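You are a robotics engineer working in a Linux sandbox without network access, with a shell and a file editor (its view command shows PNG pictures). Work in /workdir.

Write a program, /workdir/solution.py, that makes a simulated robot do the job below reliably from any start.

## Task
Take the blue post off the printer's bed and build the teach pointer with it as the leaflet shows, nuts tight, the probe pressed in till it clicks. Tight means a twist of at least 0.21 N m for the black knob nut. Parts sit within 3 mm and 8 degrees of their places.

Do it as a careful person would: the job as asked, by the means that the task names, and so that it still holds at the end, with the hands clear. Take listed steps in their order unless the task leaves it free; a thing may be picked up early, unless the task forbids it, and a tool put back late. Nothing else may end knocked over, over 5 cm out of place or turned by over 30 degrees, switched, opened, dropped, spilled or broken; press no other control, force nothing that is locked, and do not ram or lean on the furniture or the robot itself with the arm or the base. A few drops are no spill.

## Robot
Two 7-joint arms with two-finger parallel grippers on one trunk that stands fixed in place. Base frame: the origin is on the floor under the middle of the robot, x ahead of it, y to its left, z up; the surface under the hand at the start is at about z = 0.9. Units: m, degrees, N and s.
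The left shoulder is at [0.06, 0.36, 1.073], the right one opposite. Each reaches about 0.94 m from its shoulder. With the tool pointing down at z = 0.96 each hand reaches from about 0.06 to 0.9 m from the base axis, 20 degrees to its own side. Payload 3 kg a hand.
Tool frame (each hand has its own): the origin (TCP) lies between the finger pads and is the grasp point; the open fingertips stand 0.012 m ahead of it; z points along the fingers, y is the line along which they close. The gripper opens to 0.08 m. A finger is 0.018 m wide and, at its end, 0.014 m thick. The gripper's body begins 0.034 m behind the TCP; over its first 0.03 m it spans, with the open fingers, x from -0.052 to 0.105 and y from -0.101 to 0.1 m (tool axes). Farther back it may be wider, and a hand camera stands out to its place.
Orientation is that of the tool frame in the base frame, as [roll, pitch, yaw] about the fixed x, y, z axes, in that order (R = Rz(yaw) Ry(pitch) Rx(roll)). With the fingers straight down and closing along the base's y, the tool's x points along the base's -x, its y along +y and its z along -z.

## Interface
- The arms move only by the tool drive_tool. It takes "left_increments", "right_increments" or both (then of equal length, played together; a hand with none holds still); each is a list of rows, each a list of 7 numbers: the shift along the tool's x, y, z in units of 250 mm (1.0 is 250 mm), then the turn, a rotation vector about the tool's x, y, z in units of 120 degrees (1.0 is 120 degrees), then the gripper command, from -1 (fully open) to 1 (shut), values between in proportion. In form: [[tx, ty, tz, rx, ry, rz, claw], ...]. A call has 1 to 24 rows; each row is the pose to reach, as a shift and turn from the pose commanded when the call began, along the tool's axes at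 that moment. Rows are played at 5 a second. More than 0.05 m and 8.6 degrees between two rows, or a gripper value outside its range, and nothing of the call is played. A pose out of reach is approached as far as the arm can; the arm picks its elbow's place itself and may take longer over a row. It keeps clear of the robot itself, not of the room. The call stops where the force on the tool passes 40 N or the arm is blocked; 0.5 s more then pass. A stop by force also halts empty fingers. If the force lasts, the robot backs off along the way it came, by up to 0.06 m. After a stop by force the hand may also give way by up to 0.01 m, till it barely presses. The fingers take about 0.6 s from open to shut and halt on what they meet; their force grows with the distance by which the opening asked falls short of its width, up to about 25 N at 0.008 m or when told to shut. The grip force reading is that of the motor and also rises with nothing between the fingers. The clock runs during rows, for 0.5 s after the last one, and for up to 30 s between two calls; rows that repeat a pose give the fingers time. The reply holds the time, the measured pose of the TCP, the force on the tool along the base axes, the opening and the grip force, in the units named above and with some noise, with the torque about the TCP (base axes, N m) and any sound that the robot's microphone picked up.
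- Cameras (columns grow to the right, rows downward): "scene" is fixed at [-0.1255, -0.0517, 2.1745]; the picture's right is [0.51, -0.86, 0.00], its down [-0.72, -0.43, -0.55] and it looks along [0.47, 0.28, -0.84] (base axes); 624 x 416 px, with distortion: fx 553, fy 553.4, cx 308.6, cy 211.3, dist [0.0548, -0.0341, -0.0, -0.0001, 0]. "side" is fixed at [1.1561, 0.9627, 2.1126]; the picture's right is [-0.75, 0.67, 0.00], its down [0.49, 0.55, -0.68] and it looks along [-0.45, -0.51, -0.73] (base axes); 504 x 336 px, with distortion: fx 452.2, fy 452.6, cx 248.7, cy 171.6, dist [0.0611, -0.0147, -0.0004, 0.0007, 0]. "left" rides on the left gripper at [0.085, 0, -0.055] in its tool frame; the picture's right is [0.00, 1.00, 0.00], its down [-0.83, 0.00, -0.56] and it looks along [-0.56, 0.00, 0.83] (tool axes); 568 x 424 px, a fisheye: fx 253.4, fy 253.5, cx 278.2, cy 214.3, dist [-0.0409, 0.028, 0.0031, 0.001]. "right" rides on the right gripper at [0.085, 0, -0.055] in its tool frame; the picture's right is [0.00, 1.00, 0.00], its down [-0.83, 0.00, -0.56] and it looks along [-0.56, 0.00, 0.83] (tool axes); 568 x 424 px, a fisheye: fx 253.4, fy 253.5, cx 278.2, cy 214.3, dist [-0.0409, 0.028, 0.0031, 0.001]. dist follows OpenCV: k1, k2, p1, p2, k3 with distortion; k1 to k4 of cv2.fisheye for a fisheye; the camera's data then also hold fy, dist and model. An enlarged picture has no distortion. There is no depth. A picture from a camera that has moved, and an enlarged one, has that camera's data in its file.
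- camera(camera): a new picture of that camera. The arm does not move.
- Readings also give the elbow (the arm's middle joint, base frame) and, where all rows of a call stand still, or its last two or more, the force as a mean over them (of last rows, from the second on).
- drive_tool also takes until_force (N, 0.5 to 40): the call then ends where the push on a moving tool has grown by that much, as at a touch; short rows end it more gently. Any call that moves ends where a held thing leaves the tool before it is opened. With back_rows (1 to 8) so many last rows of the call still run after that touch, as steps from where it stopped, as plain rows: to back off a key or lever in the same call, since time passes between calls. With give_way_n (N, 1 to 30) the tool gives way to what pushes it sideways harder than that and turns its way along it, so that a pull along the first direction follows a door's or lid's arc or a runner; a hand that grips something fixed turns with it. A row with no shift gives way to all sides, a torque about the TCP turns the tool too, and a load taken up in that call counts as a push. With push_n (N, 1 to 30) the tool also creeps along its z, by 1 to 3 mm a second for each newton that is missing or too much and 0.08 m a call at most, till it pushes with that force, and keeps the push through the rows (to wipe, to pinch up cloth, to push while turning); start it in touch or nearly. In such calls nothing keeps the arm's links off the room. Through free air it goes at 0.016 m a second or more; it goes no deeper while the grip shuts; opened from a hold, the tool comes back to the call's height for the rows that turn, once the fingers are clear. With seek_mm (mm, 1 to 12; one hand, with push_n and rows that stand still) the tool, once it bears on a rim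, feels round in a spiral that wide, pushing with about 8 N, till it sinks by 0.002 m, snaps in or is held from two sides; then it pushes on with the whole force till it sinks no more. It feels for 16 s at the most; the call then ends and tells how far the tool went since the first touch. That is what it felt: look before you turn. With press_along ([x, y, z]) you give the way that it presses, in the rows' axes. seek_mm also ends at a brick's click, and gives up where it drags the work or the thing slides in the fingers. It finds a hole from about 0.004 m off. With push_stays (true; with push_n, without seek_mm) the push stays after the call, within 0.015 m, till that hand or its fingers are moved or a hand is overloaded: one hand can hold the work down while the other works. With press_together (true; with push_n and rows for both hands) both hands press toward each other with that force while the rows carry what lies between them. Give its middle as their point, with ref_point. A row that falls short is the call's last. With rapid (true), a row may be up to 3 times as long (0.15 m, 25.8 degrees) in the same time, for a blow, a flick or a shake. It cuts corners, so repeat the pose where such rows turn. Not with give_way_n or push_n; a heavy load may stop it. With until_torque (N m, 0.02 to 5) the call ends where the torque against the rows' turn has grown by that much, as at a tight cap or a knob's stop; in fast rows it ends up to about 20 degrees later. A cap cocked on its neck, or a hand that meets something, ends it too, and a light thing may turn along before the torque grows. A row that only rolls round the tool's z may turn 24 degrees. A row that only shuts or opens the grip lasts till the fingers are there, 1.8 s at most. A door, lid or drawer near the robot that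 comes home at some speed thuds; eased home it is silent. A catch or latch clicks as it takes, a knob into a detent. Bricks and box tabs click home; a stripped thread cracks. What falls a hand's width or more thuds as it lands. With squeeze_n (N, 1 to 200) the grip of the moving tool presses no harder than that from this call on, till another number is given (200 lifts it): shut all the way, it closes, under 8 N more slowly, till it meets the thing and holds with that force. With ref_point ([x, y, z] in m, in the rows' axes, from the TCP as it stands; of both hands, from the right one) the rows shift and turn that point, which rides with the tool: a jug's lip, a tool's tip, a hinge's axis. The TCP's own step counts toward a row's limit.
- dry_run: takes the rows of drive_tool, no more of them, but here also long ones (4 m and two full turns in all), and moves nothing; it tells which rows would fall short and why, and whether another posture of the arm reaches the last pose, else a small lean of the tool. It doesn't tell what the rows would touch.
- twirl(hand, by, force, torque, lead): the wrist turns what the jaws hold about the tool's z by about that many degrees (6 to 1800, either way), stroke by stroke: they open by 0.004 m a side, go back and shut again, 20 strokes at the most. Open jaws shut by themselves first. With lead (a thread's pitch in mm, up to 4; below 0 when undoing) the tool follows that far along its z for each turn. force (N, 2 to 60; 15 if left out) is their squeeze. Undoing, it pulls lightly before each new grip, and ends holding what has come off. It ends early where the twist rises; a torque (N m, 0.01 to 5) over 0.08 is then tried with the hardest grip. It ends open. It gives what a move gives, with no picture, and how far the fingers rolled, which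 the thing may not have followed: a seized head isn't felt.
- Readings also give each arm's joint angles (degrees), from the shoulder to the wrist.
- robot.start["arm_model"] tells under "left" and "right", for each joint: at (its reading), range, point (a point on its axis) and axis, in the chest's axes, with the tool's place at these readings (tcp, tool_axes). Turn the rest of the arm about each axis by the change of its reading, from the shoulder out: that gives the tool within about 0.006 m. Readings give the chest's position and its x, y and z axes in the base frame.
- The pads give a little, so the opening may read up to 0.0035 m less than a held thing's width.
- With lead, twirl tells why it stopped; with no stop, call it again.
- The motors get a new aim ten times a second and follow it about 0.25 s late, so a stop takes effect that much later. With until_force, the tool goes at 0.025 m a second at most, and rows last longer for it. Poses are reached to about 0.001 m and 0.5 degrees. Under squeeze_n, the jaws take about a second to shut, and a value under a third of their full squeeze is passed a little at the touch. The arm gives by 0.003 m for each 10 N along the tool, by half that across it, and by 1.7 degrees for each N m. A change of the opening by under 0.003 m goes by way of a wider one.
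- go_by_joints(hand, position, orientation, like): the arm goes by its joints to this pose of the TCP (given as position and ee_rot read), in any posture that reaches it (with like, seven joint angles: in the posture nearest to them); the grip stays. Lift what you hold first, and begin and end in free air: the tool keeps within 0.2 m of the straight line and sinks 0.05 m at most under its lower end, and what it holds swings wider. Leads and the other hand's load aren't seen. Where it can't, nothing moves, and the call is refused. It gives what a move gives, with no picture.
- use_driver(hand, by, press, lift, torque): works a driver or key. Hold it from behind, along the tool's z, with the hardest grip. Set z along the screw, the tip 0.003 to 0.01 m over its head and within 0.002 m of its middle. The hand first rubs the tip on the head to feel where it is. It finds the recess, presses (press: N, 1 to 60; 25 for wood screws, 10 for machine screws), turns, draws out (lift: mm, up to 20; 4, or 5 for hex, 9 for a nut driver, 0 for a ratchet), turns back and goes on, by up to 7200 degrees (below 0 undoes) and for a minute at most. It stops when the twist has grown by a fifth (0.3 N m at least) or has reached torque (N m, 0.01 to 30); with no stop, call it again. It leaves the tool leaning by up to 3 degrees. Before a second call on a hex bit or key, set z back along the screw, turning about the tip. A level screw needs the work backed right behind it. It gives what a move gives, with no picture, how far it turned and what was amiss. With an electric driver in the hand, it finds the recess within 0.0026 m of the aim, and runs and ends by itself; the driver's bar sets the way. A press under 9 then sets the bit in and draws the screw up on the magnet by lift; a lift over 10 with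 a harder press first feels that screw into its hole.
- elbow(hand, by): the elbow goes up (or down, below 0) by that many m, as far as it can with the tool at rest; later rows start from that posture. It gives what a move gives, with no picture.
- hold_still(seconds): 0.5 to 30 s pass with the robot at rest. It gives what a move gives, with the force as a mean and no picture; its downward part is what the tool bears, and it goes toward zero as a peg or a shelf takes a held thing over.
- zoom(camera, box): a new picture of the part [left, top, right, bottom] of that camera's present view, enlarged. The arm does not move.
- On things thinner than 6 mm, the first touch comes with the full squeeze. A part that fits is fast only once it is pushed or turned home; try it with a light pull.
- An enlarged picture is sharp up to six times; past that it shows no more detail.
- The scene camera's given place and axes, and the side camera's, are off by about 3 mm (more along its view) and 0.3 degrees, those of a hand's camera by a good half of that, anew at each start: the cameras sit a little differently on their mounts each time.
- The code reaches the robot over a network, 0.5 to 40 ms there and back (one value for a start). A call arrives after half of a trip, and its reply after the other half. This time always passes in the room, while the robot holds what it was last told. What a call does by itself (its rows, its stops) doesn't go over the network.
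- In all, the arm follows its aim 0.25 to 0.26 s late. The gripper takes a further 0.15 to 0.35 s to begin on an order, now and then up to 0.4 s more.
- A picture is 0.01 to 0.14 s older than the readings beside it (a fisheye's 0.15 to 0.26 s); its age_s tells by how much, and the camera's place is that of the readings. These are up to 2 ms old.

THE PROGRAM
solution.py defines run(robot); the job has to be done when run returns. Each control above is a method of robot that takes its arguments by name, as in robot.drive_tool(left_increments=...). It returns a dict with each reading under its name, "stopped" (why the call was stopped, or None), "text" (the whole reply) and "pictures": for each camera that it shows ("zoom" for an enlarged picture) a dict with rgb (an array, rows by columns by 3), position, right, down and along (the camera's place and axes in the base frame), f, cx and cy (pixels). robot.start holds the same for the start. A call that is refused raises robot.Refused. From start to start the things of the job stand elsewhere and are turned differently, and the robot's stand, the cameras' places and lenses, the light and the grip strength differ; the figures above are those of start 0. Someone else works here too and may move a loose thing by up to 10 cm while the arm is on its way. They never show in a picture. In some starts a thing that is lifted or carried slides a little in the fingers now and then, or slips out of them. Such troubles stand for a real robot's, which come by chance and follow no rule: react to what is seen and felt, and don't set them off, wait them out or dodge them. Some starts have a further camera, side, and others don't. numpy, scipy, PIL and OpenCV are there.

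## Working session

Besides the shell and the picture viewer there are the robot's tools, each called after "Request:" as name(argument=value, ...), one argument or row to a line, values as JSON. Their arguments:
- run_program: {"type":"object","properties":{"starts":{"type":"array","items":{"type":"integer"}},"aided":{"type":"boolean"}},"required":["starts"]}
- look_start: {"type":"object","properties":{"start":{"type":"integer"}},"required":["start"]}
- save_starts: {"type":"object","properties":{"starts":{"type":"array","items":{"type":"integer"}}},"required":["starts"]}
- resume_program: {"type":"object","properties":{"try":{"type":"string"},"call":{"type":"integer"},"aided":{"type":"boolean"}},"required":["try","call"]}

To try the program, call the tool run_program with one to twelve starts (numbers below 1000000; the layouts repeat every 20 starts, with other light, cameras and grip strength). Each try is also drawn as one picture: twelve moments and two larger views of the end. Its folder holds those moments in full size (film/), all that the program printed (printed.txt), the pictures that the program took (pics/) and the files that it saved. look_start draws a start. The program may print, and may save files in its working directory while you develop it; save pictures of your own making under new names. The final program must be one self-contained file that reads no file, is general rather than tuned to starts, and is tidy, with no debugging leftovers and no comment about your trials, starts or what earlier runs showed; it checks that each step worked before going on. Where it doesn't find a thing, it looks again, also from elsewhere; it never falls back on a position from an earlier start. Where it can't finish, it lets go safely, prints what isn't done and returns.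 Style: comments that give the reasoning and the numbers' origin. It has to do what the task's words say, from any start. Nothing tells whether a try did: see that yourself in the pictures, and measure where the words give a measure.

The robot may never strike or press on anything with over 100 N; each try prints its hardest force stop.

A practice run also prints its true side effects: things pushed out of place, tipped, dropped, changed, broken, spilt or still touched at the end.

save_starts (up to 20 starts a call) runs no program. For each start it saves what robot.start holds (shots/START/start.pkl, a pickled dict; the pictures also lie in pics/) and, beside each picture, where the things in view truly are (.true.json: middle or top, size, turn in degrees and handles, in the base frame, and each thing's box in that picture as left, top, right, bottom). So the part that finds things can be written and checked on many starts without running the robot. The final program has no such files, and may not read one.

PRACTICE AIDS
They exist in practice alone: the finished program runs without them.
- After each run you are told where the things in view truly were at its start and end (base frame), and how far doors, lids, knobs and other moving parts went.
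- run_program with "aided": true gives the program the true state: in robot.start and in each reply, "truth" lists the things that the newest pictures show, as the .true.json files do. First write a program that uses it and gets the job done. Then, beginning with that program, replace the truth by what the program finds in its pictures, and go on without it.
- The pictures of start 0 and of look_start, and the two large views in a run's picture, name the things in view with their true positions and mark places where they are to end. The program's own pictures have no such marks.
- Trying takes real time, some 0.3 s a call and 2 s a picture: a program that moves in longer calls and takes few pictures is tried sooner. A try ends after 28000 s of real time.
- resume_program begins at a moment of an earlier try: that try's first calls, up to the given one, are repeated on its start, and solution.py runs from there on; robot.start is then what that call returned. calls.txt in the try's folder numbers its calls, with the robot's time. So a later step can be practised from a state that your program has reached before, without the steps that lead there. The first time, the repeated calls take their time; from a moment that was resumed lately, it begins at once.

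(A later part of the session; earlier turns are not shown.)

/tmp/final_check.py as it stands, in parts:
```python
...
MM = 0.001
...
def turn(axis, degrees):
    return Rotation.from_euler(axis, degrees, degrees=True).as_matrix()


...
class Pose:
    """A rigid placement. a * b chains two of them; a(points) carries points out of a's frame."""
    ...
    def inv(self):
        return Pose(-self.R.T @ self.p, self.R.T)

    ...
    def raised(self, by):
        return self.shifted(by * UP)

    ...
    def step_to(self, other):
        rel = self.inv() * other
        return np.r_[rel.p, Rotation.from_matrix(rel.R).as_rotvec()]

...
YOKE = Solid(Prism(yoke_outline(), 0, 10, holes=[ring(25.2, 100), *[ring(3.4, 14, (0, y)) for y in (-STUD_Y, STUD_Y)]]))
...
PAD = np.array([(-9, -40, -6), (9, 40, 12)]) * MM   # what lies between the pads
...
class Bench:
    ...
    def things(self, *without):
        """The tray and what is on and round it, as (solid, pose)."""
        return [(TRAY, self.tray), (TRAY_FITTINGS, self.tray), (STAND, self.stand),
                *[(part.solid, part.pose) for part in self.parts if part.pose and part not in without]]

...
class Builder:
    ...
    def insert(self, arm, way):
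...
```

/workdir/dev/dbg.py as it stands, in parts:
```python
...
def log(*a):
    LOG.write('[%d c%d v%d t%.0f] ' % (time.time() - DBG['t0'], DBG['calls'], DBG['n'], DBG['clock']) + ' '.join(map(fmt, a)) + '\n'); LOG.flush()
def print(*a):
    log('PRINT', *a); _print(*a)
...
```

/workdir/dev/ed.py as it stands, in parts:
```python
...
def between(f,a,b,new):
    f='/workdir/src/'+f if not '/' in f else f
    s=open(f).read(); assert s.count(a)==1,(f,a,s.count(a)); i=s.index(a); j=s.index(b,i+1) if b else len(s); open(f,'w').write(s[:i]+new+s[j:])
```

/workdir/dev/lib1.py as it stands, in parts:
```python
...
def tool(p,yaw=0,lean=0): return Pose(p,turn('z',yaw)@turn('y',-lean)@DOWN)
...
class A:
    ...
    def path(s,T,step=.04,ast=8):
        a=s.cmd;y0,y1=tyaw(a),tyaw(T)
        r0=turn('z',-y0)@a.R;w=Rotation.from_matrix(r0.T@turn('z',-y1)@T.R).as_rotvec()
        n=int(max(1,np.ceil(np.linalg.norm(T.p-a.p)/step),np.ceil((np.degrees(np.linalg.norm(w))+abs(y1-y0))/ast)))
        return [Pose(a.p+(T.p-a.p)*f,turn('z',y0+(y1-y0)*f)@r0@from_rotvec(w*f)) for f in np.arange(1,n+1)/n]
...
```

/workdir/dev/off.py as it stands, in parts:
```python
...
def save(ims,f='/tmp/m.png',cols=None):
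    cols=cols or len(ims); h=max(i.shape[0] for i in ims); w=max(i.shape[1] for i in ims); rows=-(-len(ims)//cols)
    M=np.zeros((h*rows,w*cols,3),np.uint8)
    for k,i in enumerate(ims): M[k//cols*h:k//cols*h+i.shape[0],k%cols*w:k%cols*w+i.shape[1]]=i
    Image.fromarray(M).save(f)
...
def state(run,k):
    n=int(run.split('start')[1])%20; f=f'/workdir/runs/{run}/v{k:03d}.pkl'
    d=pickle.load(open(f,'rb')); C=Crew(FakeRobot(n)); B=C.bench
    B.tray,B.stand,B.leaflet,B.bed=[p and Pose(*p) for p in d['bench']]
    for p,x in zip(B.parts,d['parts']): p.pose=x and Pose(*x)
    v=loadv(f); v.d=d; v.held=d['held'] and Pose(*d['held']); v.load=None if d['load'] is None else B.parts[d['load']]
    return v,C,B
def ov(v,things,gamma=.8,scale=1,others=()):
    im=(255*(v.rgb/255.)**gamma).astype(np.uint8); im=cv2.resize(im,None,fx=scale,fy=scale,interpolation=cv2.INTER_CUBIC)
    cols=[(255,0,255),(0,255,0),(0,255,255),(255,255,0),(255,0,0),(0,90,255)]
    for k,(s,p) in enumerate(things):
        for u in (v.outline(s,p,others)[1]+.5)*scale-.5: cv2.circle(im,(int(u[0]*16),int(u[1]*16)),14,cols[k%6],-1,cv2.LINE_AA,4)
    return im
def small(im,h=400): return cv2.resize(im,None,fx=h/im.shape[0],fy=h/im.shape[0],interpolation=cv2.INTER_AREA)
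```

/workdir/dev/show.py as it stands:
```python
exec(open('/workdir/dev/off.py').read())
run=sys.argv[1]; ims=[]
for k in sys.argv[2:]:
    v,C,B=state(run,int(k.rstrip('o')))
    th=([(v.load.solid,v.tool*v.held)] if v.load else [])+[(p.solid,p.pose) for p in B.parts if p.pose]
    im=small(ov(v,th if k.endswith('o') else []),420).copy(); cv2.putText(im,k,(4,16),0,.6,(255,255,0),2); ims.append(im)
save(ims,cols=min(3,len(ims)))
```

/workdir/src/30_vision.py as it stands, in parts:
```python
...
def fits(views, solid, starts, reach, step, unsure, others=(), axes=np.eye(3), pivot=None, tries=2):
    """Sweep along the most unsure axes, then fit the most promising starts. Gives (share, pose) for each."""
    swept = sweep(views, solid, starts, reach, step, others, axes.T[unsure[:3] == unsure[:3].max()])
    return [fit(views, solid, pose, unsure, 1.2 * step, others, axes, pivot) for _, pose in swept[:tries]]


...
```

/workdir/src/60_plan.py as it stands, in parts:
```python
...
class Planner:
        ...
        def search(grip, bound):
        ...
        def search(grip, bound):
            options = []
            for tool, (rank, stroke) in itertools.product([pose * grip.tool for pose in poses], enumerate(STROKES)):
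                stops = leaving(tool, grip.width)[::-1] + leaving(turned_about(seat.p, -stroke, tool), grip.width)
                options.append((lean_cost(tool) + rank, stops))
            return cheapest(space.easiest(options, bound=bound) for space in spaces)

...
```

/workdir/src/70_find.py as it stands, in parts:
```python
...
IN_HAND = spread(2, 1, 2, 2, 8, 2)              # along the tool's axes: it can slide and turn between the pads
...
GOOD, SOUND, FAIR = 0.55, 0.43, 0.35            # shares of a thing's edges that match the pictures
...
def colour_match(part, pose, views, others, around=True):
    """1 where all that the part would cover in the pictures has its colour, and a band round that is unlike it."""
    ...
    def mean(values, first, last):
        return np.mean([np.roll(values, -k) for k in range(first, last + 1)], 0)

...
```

```bash
cd /workdir && sed -E 's/^\[[^]]*\] //; s/  +/ /g; s/\[ /[/g' runs/044_start128/log.txt | sed "s/'//g; s/black//g" | cut -c1-230
```

```text
hover knob nut 0.540 (5.8 59.4 83.3 y-161.3 t0.0) [3.91 0.73 0.01]
hover F [0.4 -0.4 0.4] op 34.9 tcp (-11.6 83.6 135.4 y-61.9 t147.0) err [0. 0. 0.] [(blue , [3.8, 2.5, 107.0], 148, 0), (, [4.8, 60.5, 93.0], 18, 0), (, [1.8, -55.5, 88.0], -30, 0)]
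in F [-0.1 -0.2 0.2] op 34.9 tcp (3.6 63.9 103.5 y-61.9 t147.0) err [-0.25 1.19 0.57] [(blue , [3.8, 2.5, 107.0], 148, 0), (, [4.8, 60.5, 93.0], 18, 0), (, [1.8, -55.5, 88.0], -30, 0)]
shut F [0. -0.1 0.3] op 27.2 tcp (3.1 63.8 103.6 y-61.6 t147.1) err [-0.75 1.09 0.67] [(blue , [3.8, 2.5, 107.0], 148, 0), (, [4.8, 60.5, 93.0], 18, 0), (, [1.8, -55.5, 88.0], -30, 0)]
turned F [-3.7 2.1 3.2] op 27.2 tcp (9.4 61.2 103.5 y-162.7 t146.9) err [0.04 0.58 0.84] [(blue , [3.8, 2.5, 107.0], 148, 0), (, [4.8, 60.5, 93.0], -83, 0), (, [1.8, -55.5, 88.0], -30, 0)]
back F [0.2 0.2 -0.5] op 35.2 tcp (4.2 62.4 103.7 y-61.3 t147.1) err [0.35 -0.31 1.04] [(blue , [3.8, 2.5, 107.0], 148, 0), (, [4.8, 60.5, 93.0], -83, 0), (, [1.8, -55.5, 88.0], -30, 0)]
shut F [0.4 -1.1 -0.8] op 27.5 tcp (4.0 62.5 103.5 y-62.1 t146.9) err [0.15 -0.21 0.84] [(blue , [3.8, 2.5, 107.0], 148, 0), (, [4.8, 60.5, 93.0], -84, 0), (, [1.8, -55.5, 88.0], -30, 0)]
turned F [-4.8 2.5 2.8] op 27.3 tcp (8.8 61.0 103.4 y-162.0 t146.9) err [-0.56 0.38 1.02] [(blue , [3.8, 2.5, 107.0], 148, 0), (, [5.8, 60.5, 93.0], 179, 0), (, [1.8, -55.5, 88.0], -30, 0)]
back F [-1.2 0.4 0.3] op 34.6 tcp (3.7 63.1 101.7 y-62.1 t146.7) err [-0.15 0.39 -0.68] [(blue , [3.8, 2.5, 107.0], 148, 0), (, [5.8, 60.5, 93.0], 179, 0), (, [1.8, -55.5, 88.0], -30, 0)]
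shut F [0.1 0. 0.2] op 27.8 tcp (3.9 63.1 101.6 y-61.9 t146.7) err [0.05 0.39 -0.78] [(blue , [3.8, 2.5, 107.0], 148, 0), (, [5.8, 60.5, 93.0], 179, 0), (, [1.8, -55.5, 88.0], -30, 0)]
turned F [-5.5 3.2 1.1] op 27.8 tcp (9.7 61.4 102.5 y-162.1 t147.0) err [0.34 0.78 0.4 ] [(blue , [3.8, 2.5, 107.0], 148, 0), (, [5.8, 60.5, 93.0], 85, 0), (, [1.8, -55.5, 88.0], -30, 0)]
back F [-0.4 1.1 0.4] op 34.5 tcp (4.3 62.7 101.6 y-62.0 t146.7) err [0.45 -0.01 -0.5 ] [(blue , [3.8, 2.5, 107.0], 148, 0), (, [5.8, 60.5, 93.0], 84, 0), (, [1.8, -55.5, 88.0], -30, 0)]
shut F [0.4 0.2 0.3] op 27.6 tcp (3.9 62.4 101.5 y-62.1 t146.7) err [0.05 -0.31 -0.6 ] [(blue , [3.8, 2.5, 107.0], 148, 0), (, [5.8, 60.5, 93.0], 84, 0), (, [1.8, -55.5, 88.0], -30, 0)]
turned F [0.1 3.3 0.1] op 27.2 tcp (9.2 61.6 102.4 y-162.3 t147.1) err [-0.16 0.98 0.58] [(blue , [3.8, 2.5, 107.0], 148, 0), (, [5.8, 60.5, 92.0], -7, 0), (, [1.8, -55.5, 88.0], -30, 0)]
back F [-0.7 0. -0.3] op 35.3 tcp (4.1 62.5 102.3 y-61.7 t146.7) err [0.25 -0.21 0.48] [(blue , [3.8, 2.5, 107.0], 148, 0), (, [5.8, 60.5, 92.0], -7, 0), (, [1.8, -55.5, 88.0], -30, 0)]
shut F [0.5 0.5 -0.6] op 27.5 tcp (4.3 62.5 102.4 y-62.0 t146.8) err [0.45 -0.21 0.58] [(blue , [3.8, 2.5, 107.0], 148, 0), (, [5.8, 60.5, 92.0], -7, 0), (, [1.8, -55.5, 88.0], -30, 0)]
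turned F [-2.3 1.9 2.6] op 27.6 tcp (8.6 61.0 102.1 y-162.5 t147.0) err [-0.76 0.38 0.56] [(blue , [3.8, 2.5, 107.0], 148, 0), (, [5.8, 60.5, 92.0], -107, 0), (, [1.8, -55.5, 88.0], -30, 0)]
back F [-0.9 -0.2 -0.5] op 35.1 tcp (4.4 62.5 101.4 y-62.1 t146.7) err [0.55 -0.21 -0.14] [(blue , [3.8, 2.5, 107.0], 148, 0), (, [5.8, 60.5, 92.0], -108, 0), (, [1.8, -55.5, 88.0], -30, 0)]
 ! drive_tool stopped in row 2 (left hand): the held thing left the tool; the commanded pose is now the measured one [] None
shut F [0.9 0.1 0.4] op 27.4 tcp (4.4 62.4 101.4 y-62.2 t146.8) err [0. 0. 0.] [(blue , [3.8, 2.5, 107.0], 148, 0), (, [5.8, 60.5, 92.0], -108, 0), (, [1.8, -55.5, 88.0], -30, 0)]
turned F [-3.7 0.6 -0.4] op 27.4 tcp (8.3 61.0 101.8 y-162.9 t146.5) err [-0.66 0.87 0.68] [(blue , [3.8, 2.5, 107.0], 148, 0), (, [5.8, 60.5, 92.0], 153, 0), (, [1.8, -55.5, 88.0], -30, 0)]
back F [0.2 -0.4 -0.3] op 34.5 tcp (4.3 62.8 101.4 y-61.8 t147.1) err [0.45 0.09 0.13] [(blue , [3.8, 2.5, 107.0], 148, 0), (, [5.8, 60.5, 92.0], 153, 0), (, [1.8, -55.5, 88.0], -30, 0)]
shut F [0.3 0.2 -0.4] op 27.7 tcp (4.5 62.8 101.4 y-61.9 t147.1) err [0.65 0.09 0.13] [(blue , [3.8, 2.5, 107.0], 148, 0), (, [5.8, 60.5, 92.0], 153, 0), (, [1.8, -55.5, 88.0], -30, 0)]
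turned F [-3.7 0.2 0.2] op 27.5 tcp (9.2 61.2 101.6 y-163.1 t146.9) err [-0.16 0.58 0.61] [(blue , [3.8, 2.5, 107.0], 148, 0), (, [5.8, 60.5, 91.0], 57, 0), (, [1.8, -55.5, 88.0], -30, 0)]
back F [0.2 -0.7 0.4] op 34.8 tcp (3.9 63.1 101.2 y-62.0 t146.7) err [0.05 0.39 0.21] [(blue , [3.8, 2.5, 107.0], 148, 0), (, [5.8, 60.5, 91.0], 57, 0), (, [1.8, -55.5, 88.0], -30, 0)]
shut F [0.6 -0.4 0.2] op 27.8 tcp (4.0 62.8 101.4 y-62.1 t146.7) err [0.15 0.09 0.41] [(blue , [3.8, 2.5, 107.0], 148, 0), (, [5.8, 60.5, 91.0], 56, 0), (, [1.8, -55.5, 88.0], -30, 0)]
turned F [-3.1 3.8 2.2] op 27.6 tcp (9.5 61.7 101.1 y-162.6 t146.8) err [0.14 1.08 0.39] [(blue , [3.8, 2.5, 107.0], 148, 0), (, [5.8, 60.5, 91.0], -33, 0), (, [1.8, -55.5, 88.0], -30, 0)]
back F [-0.6 -0.4 -0.2] op 35.5 tcp (4.3 62.5 101.2 y-61.2 t147.0) err [0.45 -0.21 0.49] [(blue , [3.8, 2.5, 107.0], 148, 0), (, [5.8, 60.5, 91.0], -33, 0), (, [1.8, -55.5, 88.0], -30, 0)]
shut F [0.3 0.7 1.1] op 27.7 tcp (4.2 62.4 101.1 y-61.0 t147.0) err [0.35 -0.31 0.39] [(blue , [3.8, 2.5, 107.0], 148, 0), (, [5.8, 60.5, 91.0], -33, 0), (, [1.8, -55.5, 88.0], -30, 0)]
turned F [-2.2 0.9 2.4] op 27.6 tcp (9.1 61.3 101.0 y-162.5 t146.9) err [-0.26 0.68 0.57] [(blue , [3.8, 2.5, 107.0], 148, 0), (, [5.8, 60.5, 91.0], -136, 0), (, [1.8, -55.5, 88.0], -30, 0)]
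back F [0.1 -1. 0.1] op 35.2 tcp (4.0 62.4 100.3 y-62.2 t147.1) err [0.15 -0.31 -0.13] [(blue , [3.8, 2.5, 107.0], 148, 0), (, [5.8, 60.5, 91.0], -136, 0), (, [1.8, -55.5, 88.0], -30, 0)]
shut F [0.9 0.5 0.5] op 27.1 tcp (4.3 62.5 100.4 y-62.2 t147.1) err [0.45 -0.21 -0.03] [(blue , [3.8, 2.5, 107.0], 148, 0), (, [5.8, 60.5, 91.0], -137, 0), (, [1.8, -55.5, 88.0], -30, 0)]
turned F [-5.7 3.5 3.3] op 27.1 tcp (8.8 61.0 100.4 y-163.1 t146.9) err [-0.56 0.38 0.24] [(blue , [3.8, 2.5, 107.0], 148, 0), (, [5.8, 60.5, 91.0], 121, 0), (, [1.8, -55.5, 88.0], -30, 0)]
back F [0.2 -0.4 0.2] op 35.2 tcp (4.2 62.4 99.9 y-62.2 t146.7) err [0.35 -0.31 -0.26] [(blue , [3.8, 2.5, 107.0], 148, 0), (, [5.8, 60.5, 91.0], 121, 0), (, [1.8, -55.5, 88.0], -30, 0)]
shut F [0.8 -0.3 0. ] op 27.5 tcp (4.4 62.4 100.3 y-62.0 t146.7) err [0.55 -0.31 0.14] [(blue , [3.8, 2.5, 107.0], 148, 0), (, [5.8, 60.5, 91.0], 120, 0), (, [1.8, -55.5, 88.0], -30, 0)]
turned F [-5.4 1.7 1.1] op 27.2 tcp (8.8 61.4 100.4 y-163.0 t146.9) err [-0.56 0.78 0.52] [(blue , [3.8, 2.5, 107.0], 148, 0), (, [5.8, 60.5, 90.0], 18, 0), (, [1.8, -55.5, 88.0], -30, 0)]
back F [-0.7 0.1 -0.3] op 35.2 tcp (4.4 62.3 99.4 y-62.2 t146.7) err [0.55 -0.41 -0.48] [(blue , [3.8, 2.5, 107.0], 148, 0), (, [5.8, 60.5, 90.0], 18, 0), (, [1.8, -55.5, 88.0], -30, 0)]
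shut F [-0.5 0.2 -0.3] op 27.9 tcp (4.4 62.5 99.3 y-62.6 t146.7) err [0.55 -0.21 -0.58] [(blue , [3.8, 2.5, 107.0], 148, 0), (, [5.8, 60.5, 90.0], 18, 0), (, [1.8, -55.5, 88.0], -30, 0)]
turned F [-2.9 1.6 0.8] op 27.8 tcp (8.7 61.1 99.5 y-162.6 t146.7) err [-0.66 0.48 -0.1 ] [(blue , [3.8, 2.5, 107.0], 148, 0), (, [5.8, 60.5, 90.0], -83, 0), (, [1.8, -55.5, 88.0], -30, 0)]
back F [0.4 0.8 0.1] op 34.9 tcp (4.1 62.3 99.9 y-62.1 t146.7) err [0.25 -0.41 0.3 ] [(blue , [3.8, 2.5, 107.0], 148, 0), (, [5.8, 60.5, 90.0], -83, 0), (, [1.8, -55.5, 88.0], -30, 0)]
```

```bash
cd /workdir && python dev/show.py 043_start121 25o 26o 27o 25 26 27; sed -n 101,115p runs/043_start121/calls.txt | tr '\n' ';'
```

```text
101 226.7 s zoom;102 230.7 s drive_tool;103 231.5 s go_by_joints;104 233.4 s go_by_joints;105 235.3 s go_by_joints;106 237.2 s go_by_joints;107 239.8 s drive_tool;108 240.8 s hold_still;109 240.8 s zoom;110 243.2 s drive_tool;111 244.2 s hold_still;112 244.3 s zoom;113 245.2 s drive_tool;114 248.0 s drive_tool;115 249.5 s drive_tool;
```

View /tmp/m.png

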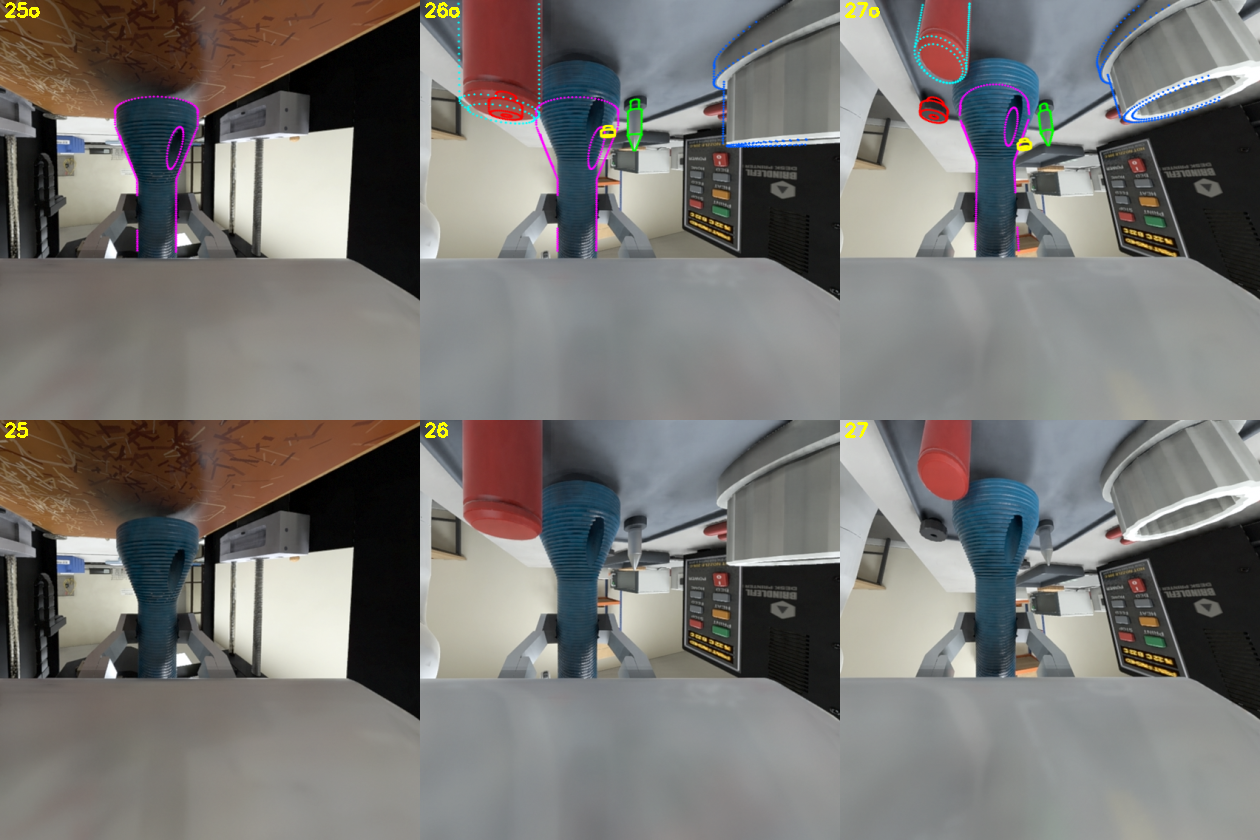

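```bash
cd /workdir && cat dev/off.py && sed -n '/^def fit(/,$p' src/30_vision.py
```

```text
import sys,pickle,glob,json,time
sys.path.insert(0,'/workdir/dev')
from PIL import Image
for f in sorted(glob.glob('/workdir/src/*.py')): exec(compile(open(f).read(),f,'exec'))
np.set_printoptions(precision=2,suppress=True,linewidth=200)
class FakeRobot:
    def __init__(s,n): s.start=pickle.load(open(f'/workdir/shots/{n}/start.pkl','rb'))
def truths(n):
    T={}
    for f in glob.glob(f'/workdir/shots/{n}/pics/*.true.json'):
        for t in json.load(open(f))['things']:
            l=T.setdefault(t['name'],[])
            if not any(np.allclose(t['centre'],u['centre']) for u in l): l.append(t)
    return T
from PIL import ImageDraw
class FA: pass
def loadv(f):
    d=pickle.load(open(f,'rb')); a=FA(); a.pose=Pose(*d['tool']); a.opening=d['opening']; a.mount=Pose(*d['mount']); a.side=d['side']
    v=View(d['picture'],a); v.poses=[Pose(*p) for p in d['poses']]; return v
def grid(v,O,U,V,ur,vr,px=1000,step=.02,gamma=1,proj=None):
    us=np.arange(ur[0],ur[1],1/px); vs=np.arange(vr[1],vr[0],-1/px)
    P=np.array(O)+us[None,:,None]*np.array(U)+vs[:,None,None]*np.array(V)
    uv=(proj or v.project)(P).astype(np.float32)
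    im=cv2.remap(v.rgb if hasattr(v,'rgb') else v,uv[...,0],uv[...,1],cv2.INTER_CUBIC); im=(255*(im/255.)**gamma).astype(np.uint8)
    I=Image.fromarray(im); d=ImageDraw.Draw(I)
    for u in np.arange(np.ceil(ur[0]/step)*step,ur[1],step):
        c=(u-ur[0])*px; d.text((c+2,2),f'{u*1000:.0f}',fill=(255,255,0))
        for r in range(0,len(vs),4): d.point((c,r),fill=(255,0,255))
    for w in np.arange(np.ceil(vr[0]/step)*step,vr[1],step):
        c=(vr[1]-w)*px; d.text((2,c+2),f'{w*1000:.0f}',fill=(255,255,0))
        for r in range(0,len(us),4): d.point((r,c),fill=(255,0,255))
    return np.array(I)
def save(ims,f='/tmp/m.png',cols=None):
    cols=cols or len(ims); h=max(i.shape[0] for i in ims); w=max(i.shape[1] for i in ims); rows=-(-len(ims)//cols)
    M=np.zeros((h*rows,w*cols,3),np.uint8)
    for k,i in enumerate(ims): M[k//cols*h:k//cols*h+i.shape[0],k%cols*w:k%cols*w+i.shape[1]]=i
    Image.fromarray(M).save(f)
def boxes(v,bs,O=Pose(),gamma=.5,scale=1):
    im=(255*(v.rgb/255.)**gamma).astype(np.uint8); im=cv2.resize(im,None,fx=scale,fy=scale,interpolation=cv2.INTER_CUBIC)
    cols=[(255,0,255),(0,255,255),(0,255,0),(255,255,0),(255,0,0),(0,90,255)]
    for k,(lo,hi) in enumerate(bs):
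        b=np.array([lo,hi])*MM
        for ax in range(3):
            for i in (0,1):
                for j in (0,1):
                    P=np.zeros((60,3)); P[:,ax]=np.linspace(b[0,ax],b[1,ax],60); P[:,(ax+1)%3]=b[i,(ax+1)%3]; P[:,(ax+2)%3]=b[j,(ax+2)%3]
                    ok=(v.tool*v.arm.mount).inv()(O(P))[:,2]>.02
                    for u in (v.project(O(P))[ok]+.5)*scale-.5:
                        if np.abs(u).max()<5000: cv2.circle(im,(int(u[0]*16),int(u[1]*16)),10,cols[k%6],-1,cv2.LINE_AA,4)
    return im
log=lambda *a:None
def setarm(arm,q,opening):
    _,_,p,R=arm.chain.forward(q[None]); t=Pose(p[0],R[0]); arm.reply=dict(arm.reply)
    arm.reply[arm.side+'_position']=t.p; arm.reply[arm.side+'_ee_rot']=Rotation.from_matrix(t.R).as_euler('xyz',degrees=True)
    arm.reply[arm.side+'_joint angles']=np.degrees(q); arm.reply[arm.side+'_gripper_width']=opening; arm.aim=t
def state(run,k):
    n=int(run.split('start')[1])%20; f=f'/workdir/runs/{run}/v{k:03d}.pkl'
    d=pickle.load(open(f,'rb')); C=Crew(FakeRobot(n)); B=C.bench
    B.tray,B.stand,B.leaflet,B.bed=[p and Pose(*p) for p in d['bench']]
    for p,x in zip(B.parts,d['parts']): p.pose=x and Pose(*x)
    v=loadv(f); v.d=d; v.held=d['held'] and Pose(*d['held']); v.load=None if d['load'] is None else B.parts[d['load']]
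    return v,C,B
def ov(v,things,gamma=.8,scale=1,others=()):
    im=(255*(v.rgb/255.)**gamma).astype(np.uint8); im=cv2.resize(im,None,fx=scale,fy=scale,interpolation=cv2.INTER_CUBIC)
    cols=[(255,0,255),(0,255,0),(0,255,255),(255,255,0),(255,0,0),(0,90,255)]
    for k,(s,p) in enumerate(things):
        for u in (v.outline(s,p,others)[1]+.5)*scale-.5: cv2.circle(im,(int(u[0]*16),int(u[1]*16)),14,cols[k%6],-1,cv2.LINE_AA,4)
    return im
def small(im,h=400): return cv2.resize(im,None,fx=h/im.shape[0],fy=h/im.shape[0],interpolation=cv2.INTER_AREA)
def fit(views, solid, pose, unsure, reach=2 * MM, others=(), axes=np.eye(3), pivot=None, mount_unsure=spread()):
    """Pull the solid's edges onto those in the pictures. Gives the share of edges that match, and the pose.

    unsure counts along the axes, through the pivot or else the solid's middle. With mount_unsure, the mount of
    the camera that took the pictures is corrected along with the pose.
    """
    middle = pose(solid.middle)
    frame = Pose(middle if pivot is None else pivot, axes)
    in_frame, mounts = frame.inv() * pose, [view.arm.mount for view in views]
    unsure = np.r_[unsure, mount_unsure]
    free = np.flatnonzero(unsure)
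    change = np.zeros(12)
    for reach in np.r_[np.geomspace(reach, 0.5 * MM, 6), 0.4 * MM, 0.4 * MM]:
        trials = change + np.eye(12)[free] * 1e-6
        slopes, gaps, trust, matched = [], [], [], []
        for view, mount in zip(views, mounts):
            points, uv, normals = view.outline(solid, pose, others)
            if len(points) < 8:
                continue
            scale = view.pixels_per_metre(middle)
            offsets, strength = view.nearest_edges(uv, normals, max(2.0, reach * scale))
            moved = np.array([view.project(frame.nudged(t[:6])(in_frame(points)), mount.nudged(t[6:])) for t in trials])
            slopes.append(((moved - uv) * normals).sum(2).T / 1e-6 / scale)
            gaps.append(offsets / scale)
            trust.append(np.where(strength > WEAK_EDGE / 2, strength / (strength + WEAK_EDGE), 0))
            matched.append((strength > WEAK_EDGE / 2) & (np.abs(offsets) < max(1.0, 0.3 * MM * scale)))
        if not gaps:
            return 0.0, pose
        slopes, gaps, trust = np.vstack(slopes), np.concatenate(gaps), np.concatenate(trust)
        step = np.zeros(len(free))
        for _ in range(8):
            # Neighbouring edge points err together, so each counts as no better than 1 mm.
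            weighted = slopes.T * trust / (1 + ((gaps - slopes @ step) / (reach / 3)) ** 2) / MM ** 2
            step = np.linalg.solve(weighted @ slopes + np.diag(unsure[free] ** -2.0),
                                   weighted @ gaps - change[free] / unsure[free] ** 2)
        change[free] += step
        pose = frame.nudged(change[:6]) * in_frame
        for view, mount in zip(views, mounts):
            view.arm.mount = mount.nudged(change[6:])
    return float(np.concatenate(matched).mean()), pose


def fits(views, solid, starts, reach, step, unsure, others=(), axes=np.eye(3), pivot=None, tries=2):
    """Sweep along the most unsure axes, then fit the most promising starts. Gives (share, pose) for each."""
    swept = sweep(views, solid, starts, reach, step, others, axes.T[unsure[:3] == unsure[:3].max()])
    return [fit(views, solid, pose, unsure, 1.2 * step, others, axes, pivot) for _, pose in swept[:tries]]


def best_fit(*arguments, **options):
    return max(fits(*arguments, **options), key=lambda found: found[0])
```

```bash
cd /workdir && sed -n '/^def sweep(/,/^def fit(/p' src/30_vision.py && cat > /tmp/t.py <<'E'
exec(open('/workdir/dev/off.py').read())
v,C,B=state('043_start121',26); part=v.load; tool=v.tool; pads=tool*Pose(PAD.mean(0)); things=B.things()
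ims=[]
for angles,reach,step,tries in [(range(-96,97,4),10,2,5),(range(-96,97,4),24,2,5),(range(-96,97,4),30,3,8),(range(-40,41,4),30,2,12)]:
    t=time.time()
    starts=[pads*Pose(R=turn('y',a))*pads.inv()*tool*v.held for a in angles]
    F=fits([v],part.solid,starts,reach*MM,step*MM,IN_HAND,things,tool.R,pads.p,tries)
    print(reach,'%.1fs'%(time.time()-t))
    for s,p in F: print('  %.2f'%s,'col %.2f'%colour_match(part,p,[v],things),v.held.step_to(tool.inv()*p)*[1e3,1e3,1e3,57,57,57])
    s,p=max(F,key=lambda f:f[0]); ims.append(small(ov(v,[(part.solid,p)]),500))
save(ims,cols=2)
E
OMP_NUM_THREADS=1 python /tmp/t.py
```

```text
def sweep(views, solid, starts, reach, step, others, directions):
    """Slide each start pose in the directions, within reach, to where most edges show: (score, pose), best first."""
    line = np.arange(-round(reach / step), round(reach / step) + 1) * step
    shifts = lattice(*[line] * len(directions)) @ directions
    results = []
    for start in starts:
        total, count = np.zeros(len(shifts)), 0
        for view in views:
            points, _, normals = view.outline(solid, start, others)
            every = len(points) // 160 + 1
            uv = np.clip(np.round(view.project(start(points[::every]) + shifts[:, None])), 0, view.size - 1).astype(int)
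            bins = np.round(np.arctan2(normals[::every, 1], normals[::every, 0]) * 12 / np.pi).astype(int) % 12
            response = view.response(step * view.pixels_per_metre(start.p))
            total += every * response[bins, uv[..., 1], uv[..., 0]].sum(1)
            count += len(points)
        results.append((total.max() / max(count, 40), start.shifted(shifts[total.argmax()])))
    return sorted(results, key=lambda result: -result[0])


def fit(views, solid, pose, unsure, reach=2 * MM, others=(), axes=np.eye(3), pivot=None, mount_unsure=spread()):
10 0.9s
  0.49 col 1.00 [ 10.82   6.53 -10.81   3.45  -6.07   0.17]
  0.44 col 1.00 [ 11.35   7.46 -10.16   5.59  -8.41   0.16]
  0.45 col 0.98 [ 22.14  12.02  -6.98   8.57 -16.9   -0.18]
  0.50 col 1.00 [ 17.26   9.    -9.49   6.33 -13.08   0.03]
  0.41 col 0.89 [ 31.33  17.82  -2.52  14.   -24.53   0.19]
24 1.1s
  0.49 col 1.00 [ 10.82   6.53 -10.81   3.45  -6.07   0.17]
  0.44 col 1.00 [  9.91   5.28 -11.65   1.22  -3.55   0.18]
  0.44 col 1.00 [ 11.35   7.46 -10.16   5.59  -8.41   0.16]
  0.48 col 1.00 [ 14.53   8.1  -11.2    7.43 -13.3    0.24]
  0.46 col 0.89 [ 21.3   11.72  -6.92  11.12 -19.77  -0.24]
30 1.0s
  0.40 col 1.00 [10.27  6.21 -9.58 -0.2  -1.44  0.91]
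  0.60 col 1.00 [ -4.61  -3.89 -18.18  -3.14   3.48   0.77]
  0.57 col 1.00 [ -6.16  -5.15 -18.52  -5.25   6.16   0.96]
  0.32 col 0.91 [ -1.62  -1.01 -13.04  -7.79  12.15   0.49]
  0.29 col 0.40 [-34.52 -19.81  83.22 -45.33  75.3   -1.19]
  0.26 col 0.79 [ -2.22  -1.46 -13.24  -9.95  17.28  -1.32]
  0.22 col 0.48 [-31.31 -18.8   45.35 -23.43  38.42  -0.28]
  0.22 col 0.76 [-11.06  -5.5  -10.66 -14.08  23.63   0.7 ]
30 0.9s
  0.49 col 1.00 [ 10.82   6.53 -10.81   3.45  -6.07   0.17]
  0.44 col 1.00 [  9.91   5.28 -11.65   1.22  -3.55   0.18]
  0.44 col 1.00 [ 11.35   7.46 -10.16   5.59  -8.41   0.16]
  0.48 col 1.00 [ 14.53   8.1  -11.2    7.43 -13.3    0.24]
  0.46 col 0.89 [ 21.3   11.72  -6.92  11.12 -19.77  -0.24]
  0.45 col 0.98 [ 22.14  12.02  -6.98   8.57 -16.9   -0.18]
  0.41 col 0.88 [ 29.14  16.46  -3.79  13.51 -23.7   -0.14]
  0.67 col 1.00 [ -4.06  -2.86 -17.46  -1.28   1.47   0.35]
  0.48 col 0.82 [ 29.75  16.97  -3.11  15.01 -26.24  -0.18]
  0.37 col 0.94 [  8.01   3.94 -12.2   -2.92   4.28  -0.6 ]
  0.19 col 0.75 [-10.6   -4.95 -11.86 -13.41  23.55  -0.3 ]
  0.45 col 0.81 [ 34.48  20.08  -0.02  17.57 -30.23  -0.17]
```

View /tmp/m.png

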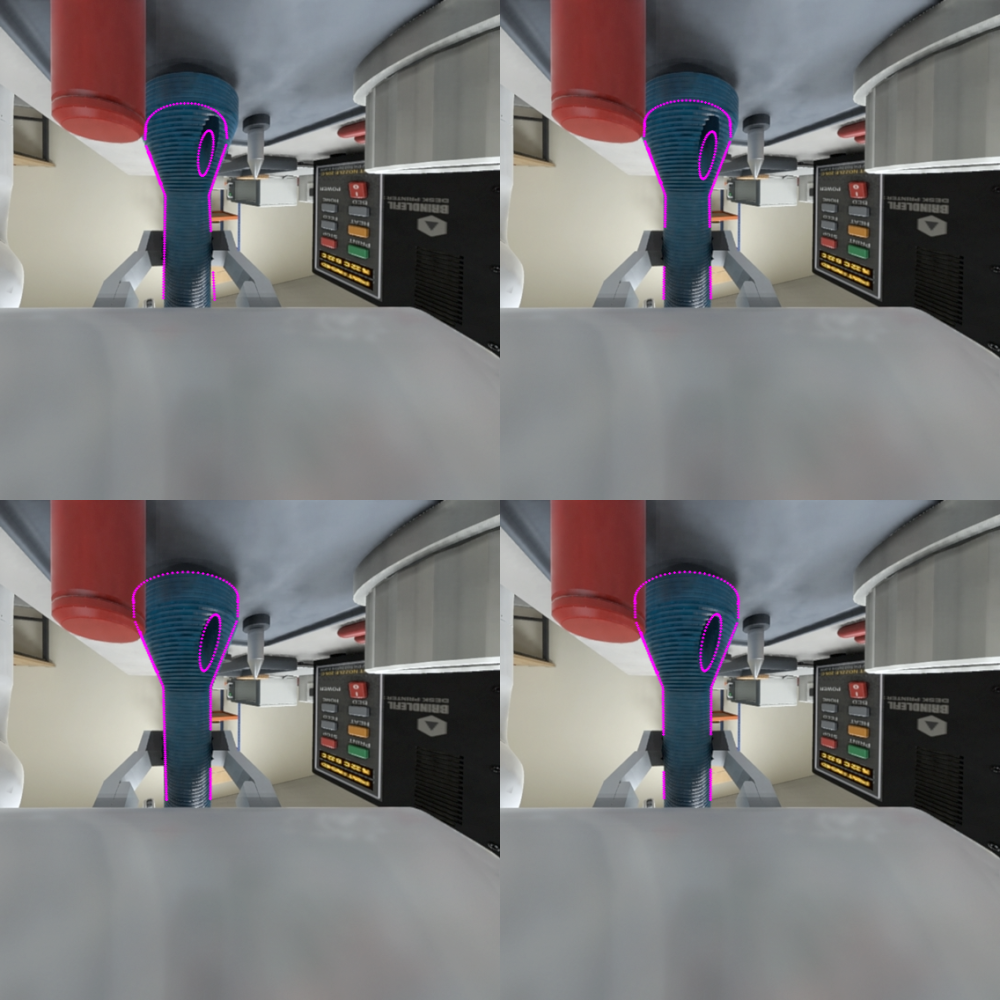

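```bash
cd /workdir && python - <<'E'
import glob,re,numpy as np
for f in sorted(glob.glob('runs/04[03]_*/log.txt')):
    for l in open(f):
        m=re.search(r'(c\d+ v\d+) .*in hand (.*?) (\d\.\d+) \(.*\) \[(.*)\]',l)
        if m:
            s=np.array(m[4].split(),float)
            if np.linalg.norm(s[:3])>4.5 or np.linalg.norm(s[3:])>4 or float(m[3])<.55: print(f[5:17],m[1],m[2],m[3],s.round(0))
E
grep -h "Trouble" runs/04[03]_*/log.txt | sed 's/.*Trouble: //; s/\[.*//' | sort | uniq -c | sort -rn
```

```text
040_start100 c444 v64 knob nut 0.615 [ 1. -0.  2. -1. -4.  0.]
040_start101 c170 v34 yoke 0.979 [-0. -0. -7.  8.  0. -0.]
040_start101 c176 v35 yoke 0.836 [  0.   2. -23.  22.  -0.  -0.]
040_start101 c179 v36 yoke 0.896 [  0. -11.  -1.  -3.  -0.   0.]
040_start101 c249 v55 yoke 0.760 [ -0.   2. -24.  24.   1.   0.]
040_start101 c687 v96 cap 0.795 [ 0. -0. -6.  0. -0. -0.]
040_start103 c87 v26 blue post 0.599 [ 3. -3.  1. -0. -1. -0.]
040_start105 c176 v38 yoke 0.932 [  0.  10. -41.  29.  -0.  -0.]
040_start105 c182 v39 yoke 0.539 [ 0.  3.  1. -0. -0.  0.]
040_start105 c188 v40 yoke 0.673 [ 0. -6.  6. -0. -0.  0.]
040_start105 c249 v49 knob nut 0.531 [-5.  1. -0.  1.  5.  0.]
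040_start105 c270 v52 knob nut 0.578 [-4.  1. -0.  1.  5.  0.]
040_start110 c179 v40 yoke 0.902 [-0. -2. -7.  7.  0. -0.]
040_start114 c186 v41 yoke 0.965 [-0.  2. -8. -8. -0.  0.]
040_start114 c191 v42 yoke 0.797 [ -0.   2. -18. -14.   0.   0.]
040_start114 c358 v55 knob nut 0.754 [-1. -0.  1. -1. -4.  0.]
043_start120 c352 v52 knob nut 0.821 [  4.  -1.   0.  -6. -23.  -0.]
043_start121 c109 v26 blue post 0.496 [ 17.   9.  -9.   6. -13.   0.]
043_start121 c207 v40 yoke 0.954 [-0. -5. -1.  1.  0. -1.]
043_start121 c575 v67 collar 0.638 [-1.  1. -6.  1.  1. -0.]
043_start127 c558 v74 collar 0.698 [  0.  -0. -14.  -0.  -0.   0.]
043_start131 c154 v35 yoke 0.915 [  0.  -6. -14.  13.  -0.   0.]
043_start132 c588 v69 probe 0.423 [ 0.  0.  0.  0. -1.  0.]
      8 the blue post does not go on
      7 the yoke cannot be gripped where it is
      7 the stand is not to be made out
      6 the yoke slipped out of the fingers
      6 the right hand is hemmed in at 
      5 the knob nut was not found
      3 the left arm did not get to 
      2 the right arm refused: it found no way there; nothing moved
      2 the nut has not got tight
      1 there is no room for the hand at the knob nut
      1 the pin adapter is not where it was
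      1 the knob nut slipped out of the fingers
      1 the knob nut is not where it was
      1 the collar is not where it was
      1 the collar did not come up with the fingers
      1 the cap is not where it was
      1 the blue post slipped out of the fingers
```

```bash
cd /workdir && cp -r src old/src7 && python - <<'E'
import sys
sys.path.insert(0,'dev')
from ed import *
between('src/70_find.py','''        pads, things = tool * Pose(PAD.mean(0)), self.bench.things()
''','''        log('in hand',''','''        pads, expected, things = tool * Pose(PAD.mean(0)), tool * arm.held, self.bench.things()

        def near(starts, reach, step, tries):
            return fits([view], part.solid, starts, reach, step, IN_HAND, things, tool.R, pads.p, tries)

        (share, pose), = near([expected], 3 * MM, 1.5 * MM, 1)
        if share < GOOD or part.solid is YOKE:
            swung = [pads * Pose(R=turn('y', angle)) * pads.inv() * expected for angle in range(-96, 97, 4)]
            slid = [expected.raised(-down * MM) for down in range(6, 25, 6)]
            other = max(near(swung, 10 * MM, 2 * MM, 5) + near(slid, 3 * MM, 1.5 * MM, 4), key=lambda found: found[0])
            # Another pose has to match clearly better than the one expected.
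            share, pose = other if other[0] > share + 0.05 else (share, pose)
''')
E
cat dev/ed.py; sed -n '/def check_in_hand/,/return view/p' src/70_find.py
```

```text
def sub(f,a,b):
    f='/workdir/src/'+f if not '/' in f else f
    s=open(f).read(); assert s.count(a)==1,(f,a,s.count(a)); open(f,'w').write(s.replace(a,b))
def between(f,a,b,new):
    f='/workdir/src/'+f if not '/' in f else f
    s=open(f).read(); assert s.count(a)==1,(f,a,s.count(a)); i=s.index(a); j=s.index(b,i+1) if b else len(s); open(f,'w').write(s[:i]+new+s[j:])
    def check_in_hand(self, arm, also=np.zeros((0, 3))):
        """Measure how the load sits in the fingers. Gives the picture, which shows the points also, too."""
        arm.settle()
        part, tool = arm.load, arm.pose
        view = arm.zoom(np.vstack([tool(arm.held(part.solid.corners)), also]), 4 * MM)
        pads, expected, things = tool * Pose(PAD.mean(0)), tool * arm.held, self.bench.things()

        def near(starts, reach, step, tries):
            return fits([view], part.solid, starts, reach, step, IN_HAND, things, tool.R, pads.p, tries)

        (share, pose), = near([expected], 3 * MM, 1.5 * MM, 1)
        if share < GOOD or part.solid is YOKE:
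            swung = [pads * Pose(R=turn('y', angle)) * pads.inv() * expected for angle in range(-96, 97, 4)]
            slid = [expected.raised(-down * MM) for down in range(6, 25, 6)]
            other = max(near(swung, 10 * MM, 2 * MM, 5) + near(slid, 3 * MM, 1.5 * MM, 4), key=lambda found: found[0])
            # Another pose has to match clearly better than the one expected.
            share, pose = other if other[0] > share + 0.05 else (share, pose)
        log('in hand', part.name, share, pose, arm.held.step_to(tool.inv() * pose) * [1e3, 1e3, 1e3, 57, 57, 57])
        if share < FAIR:
            raise Trouble(f'the {part.name} is not to be made out in the fingers')
        arm.held = tool.inv() * pose
        return view
```

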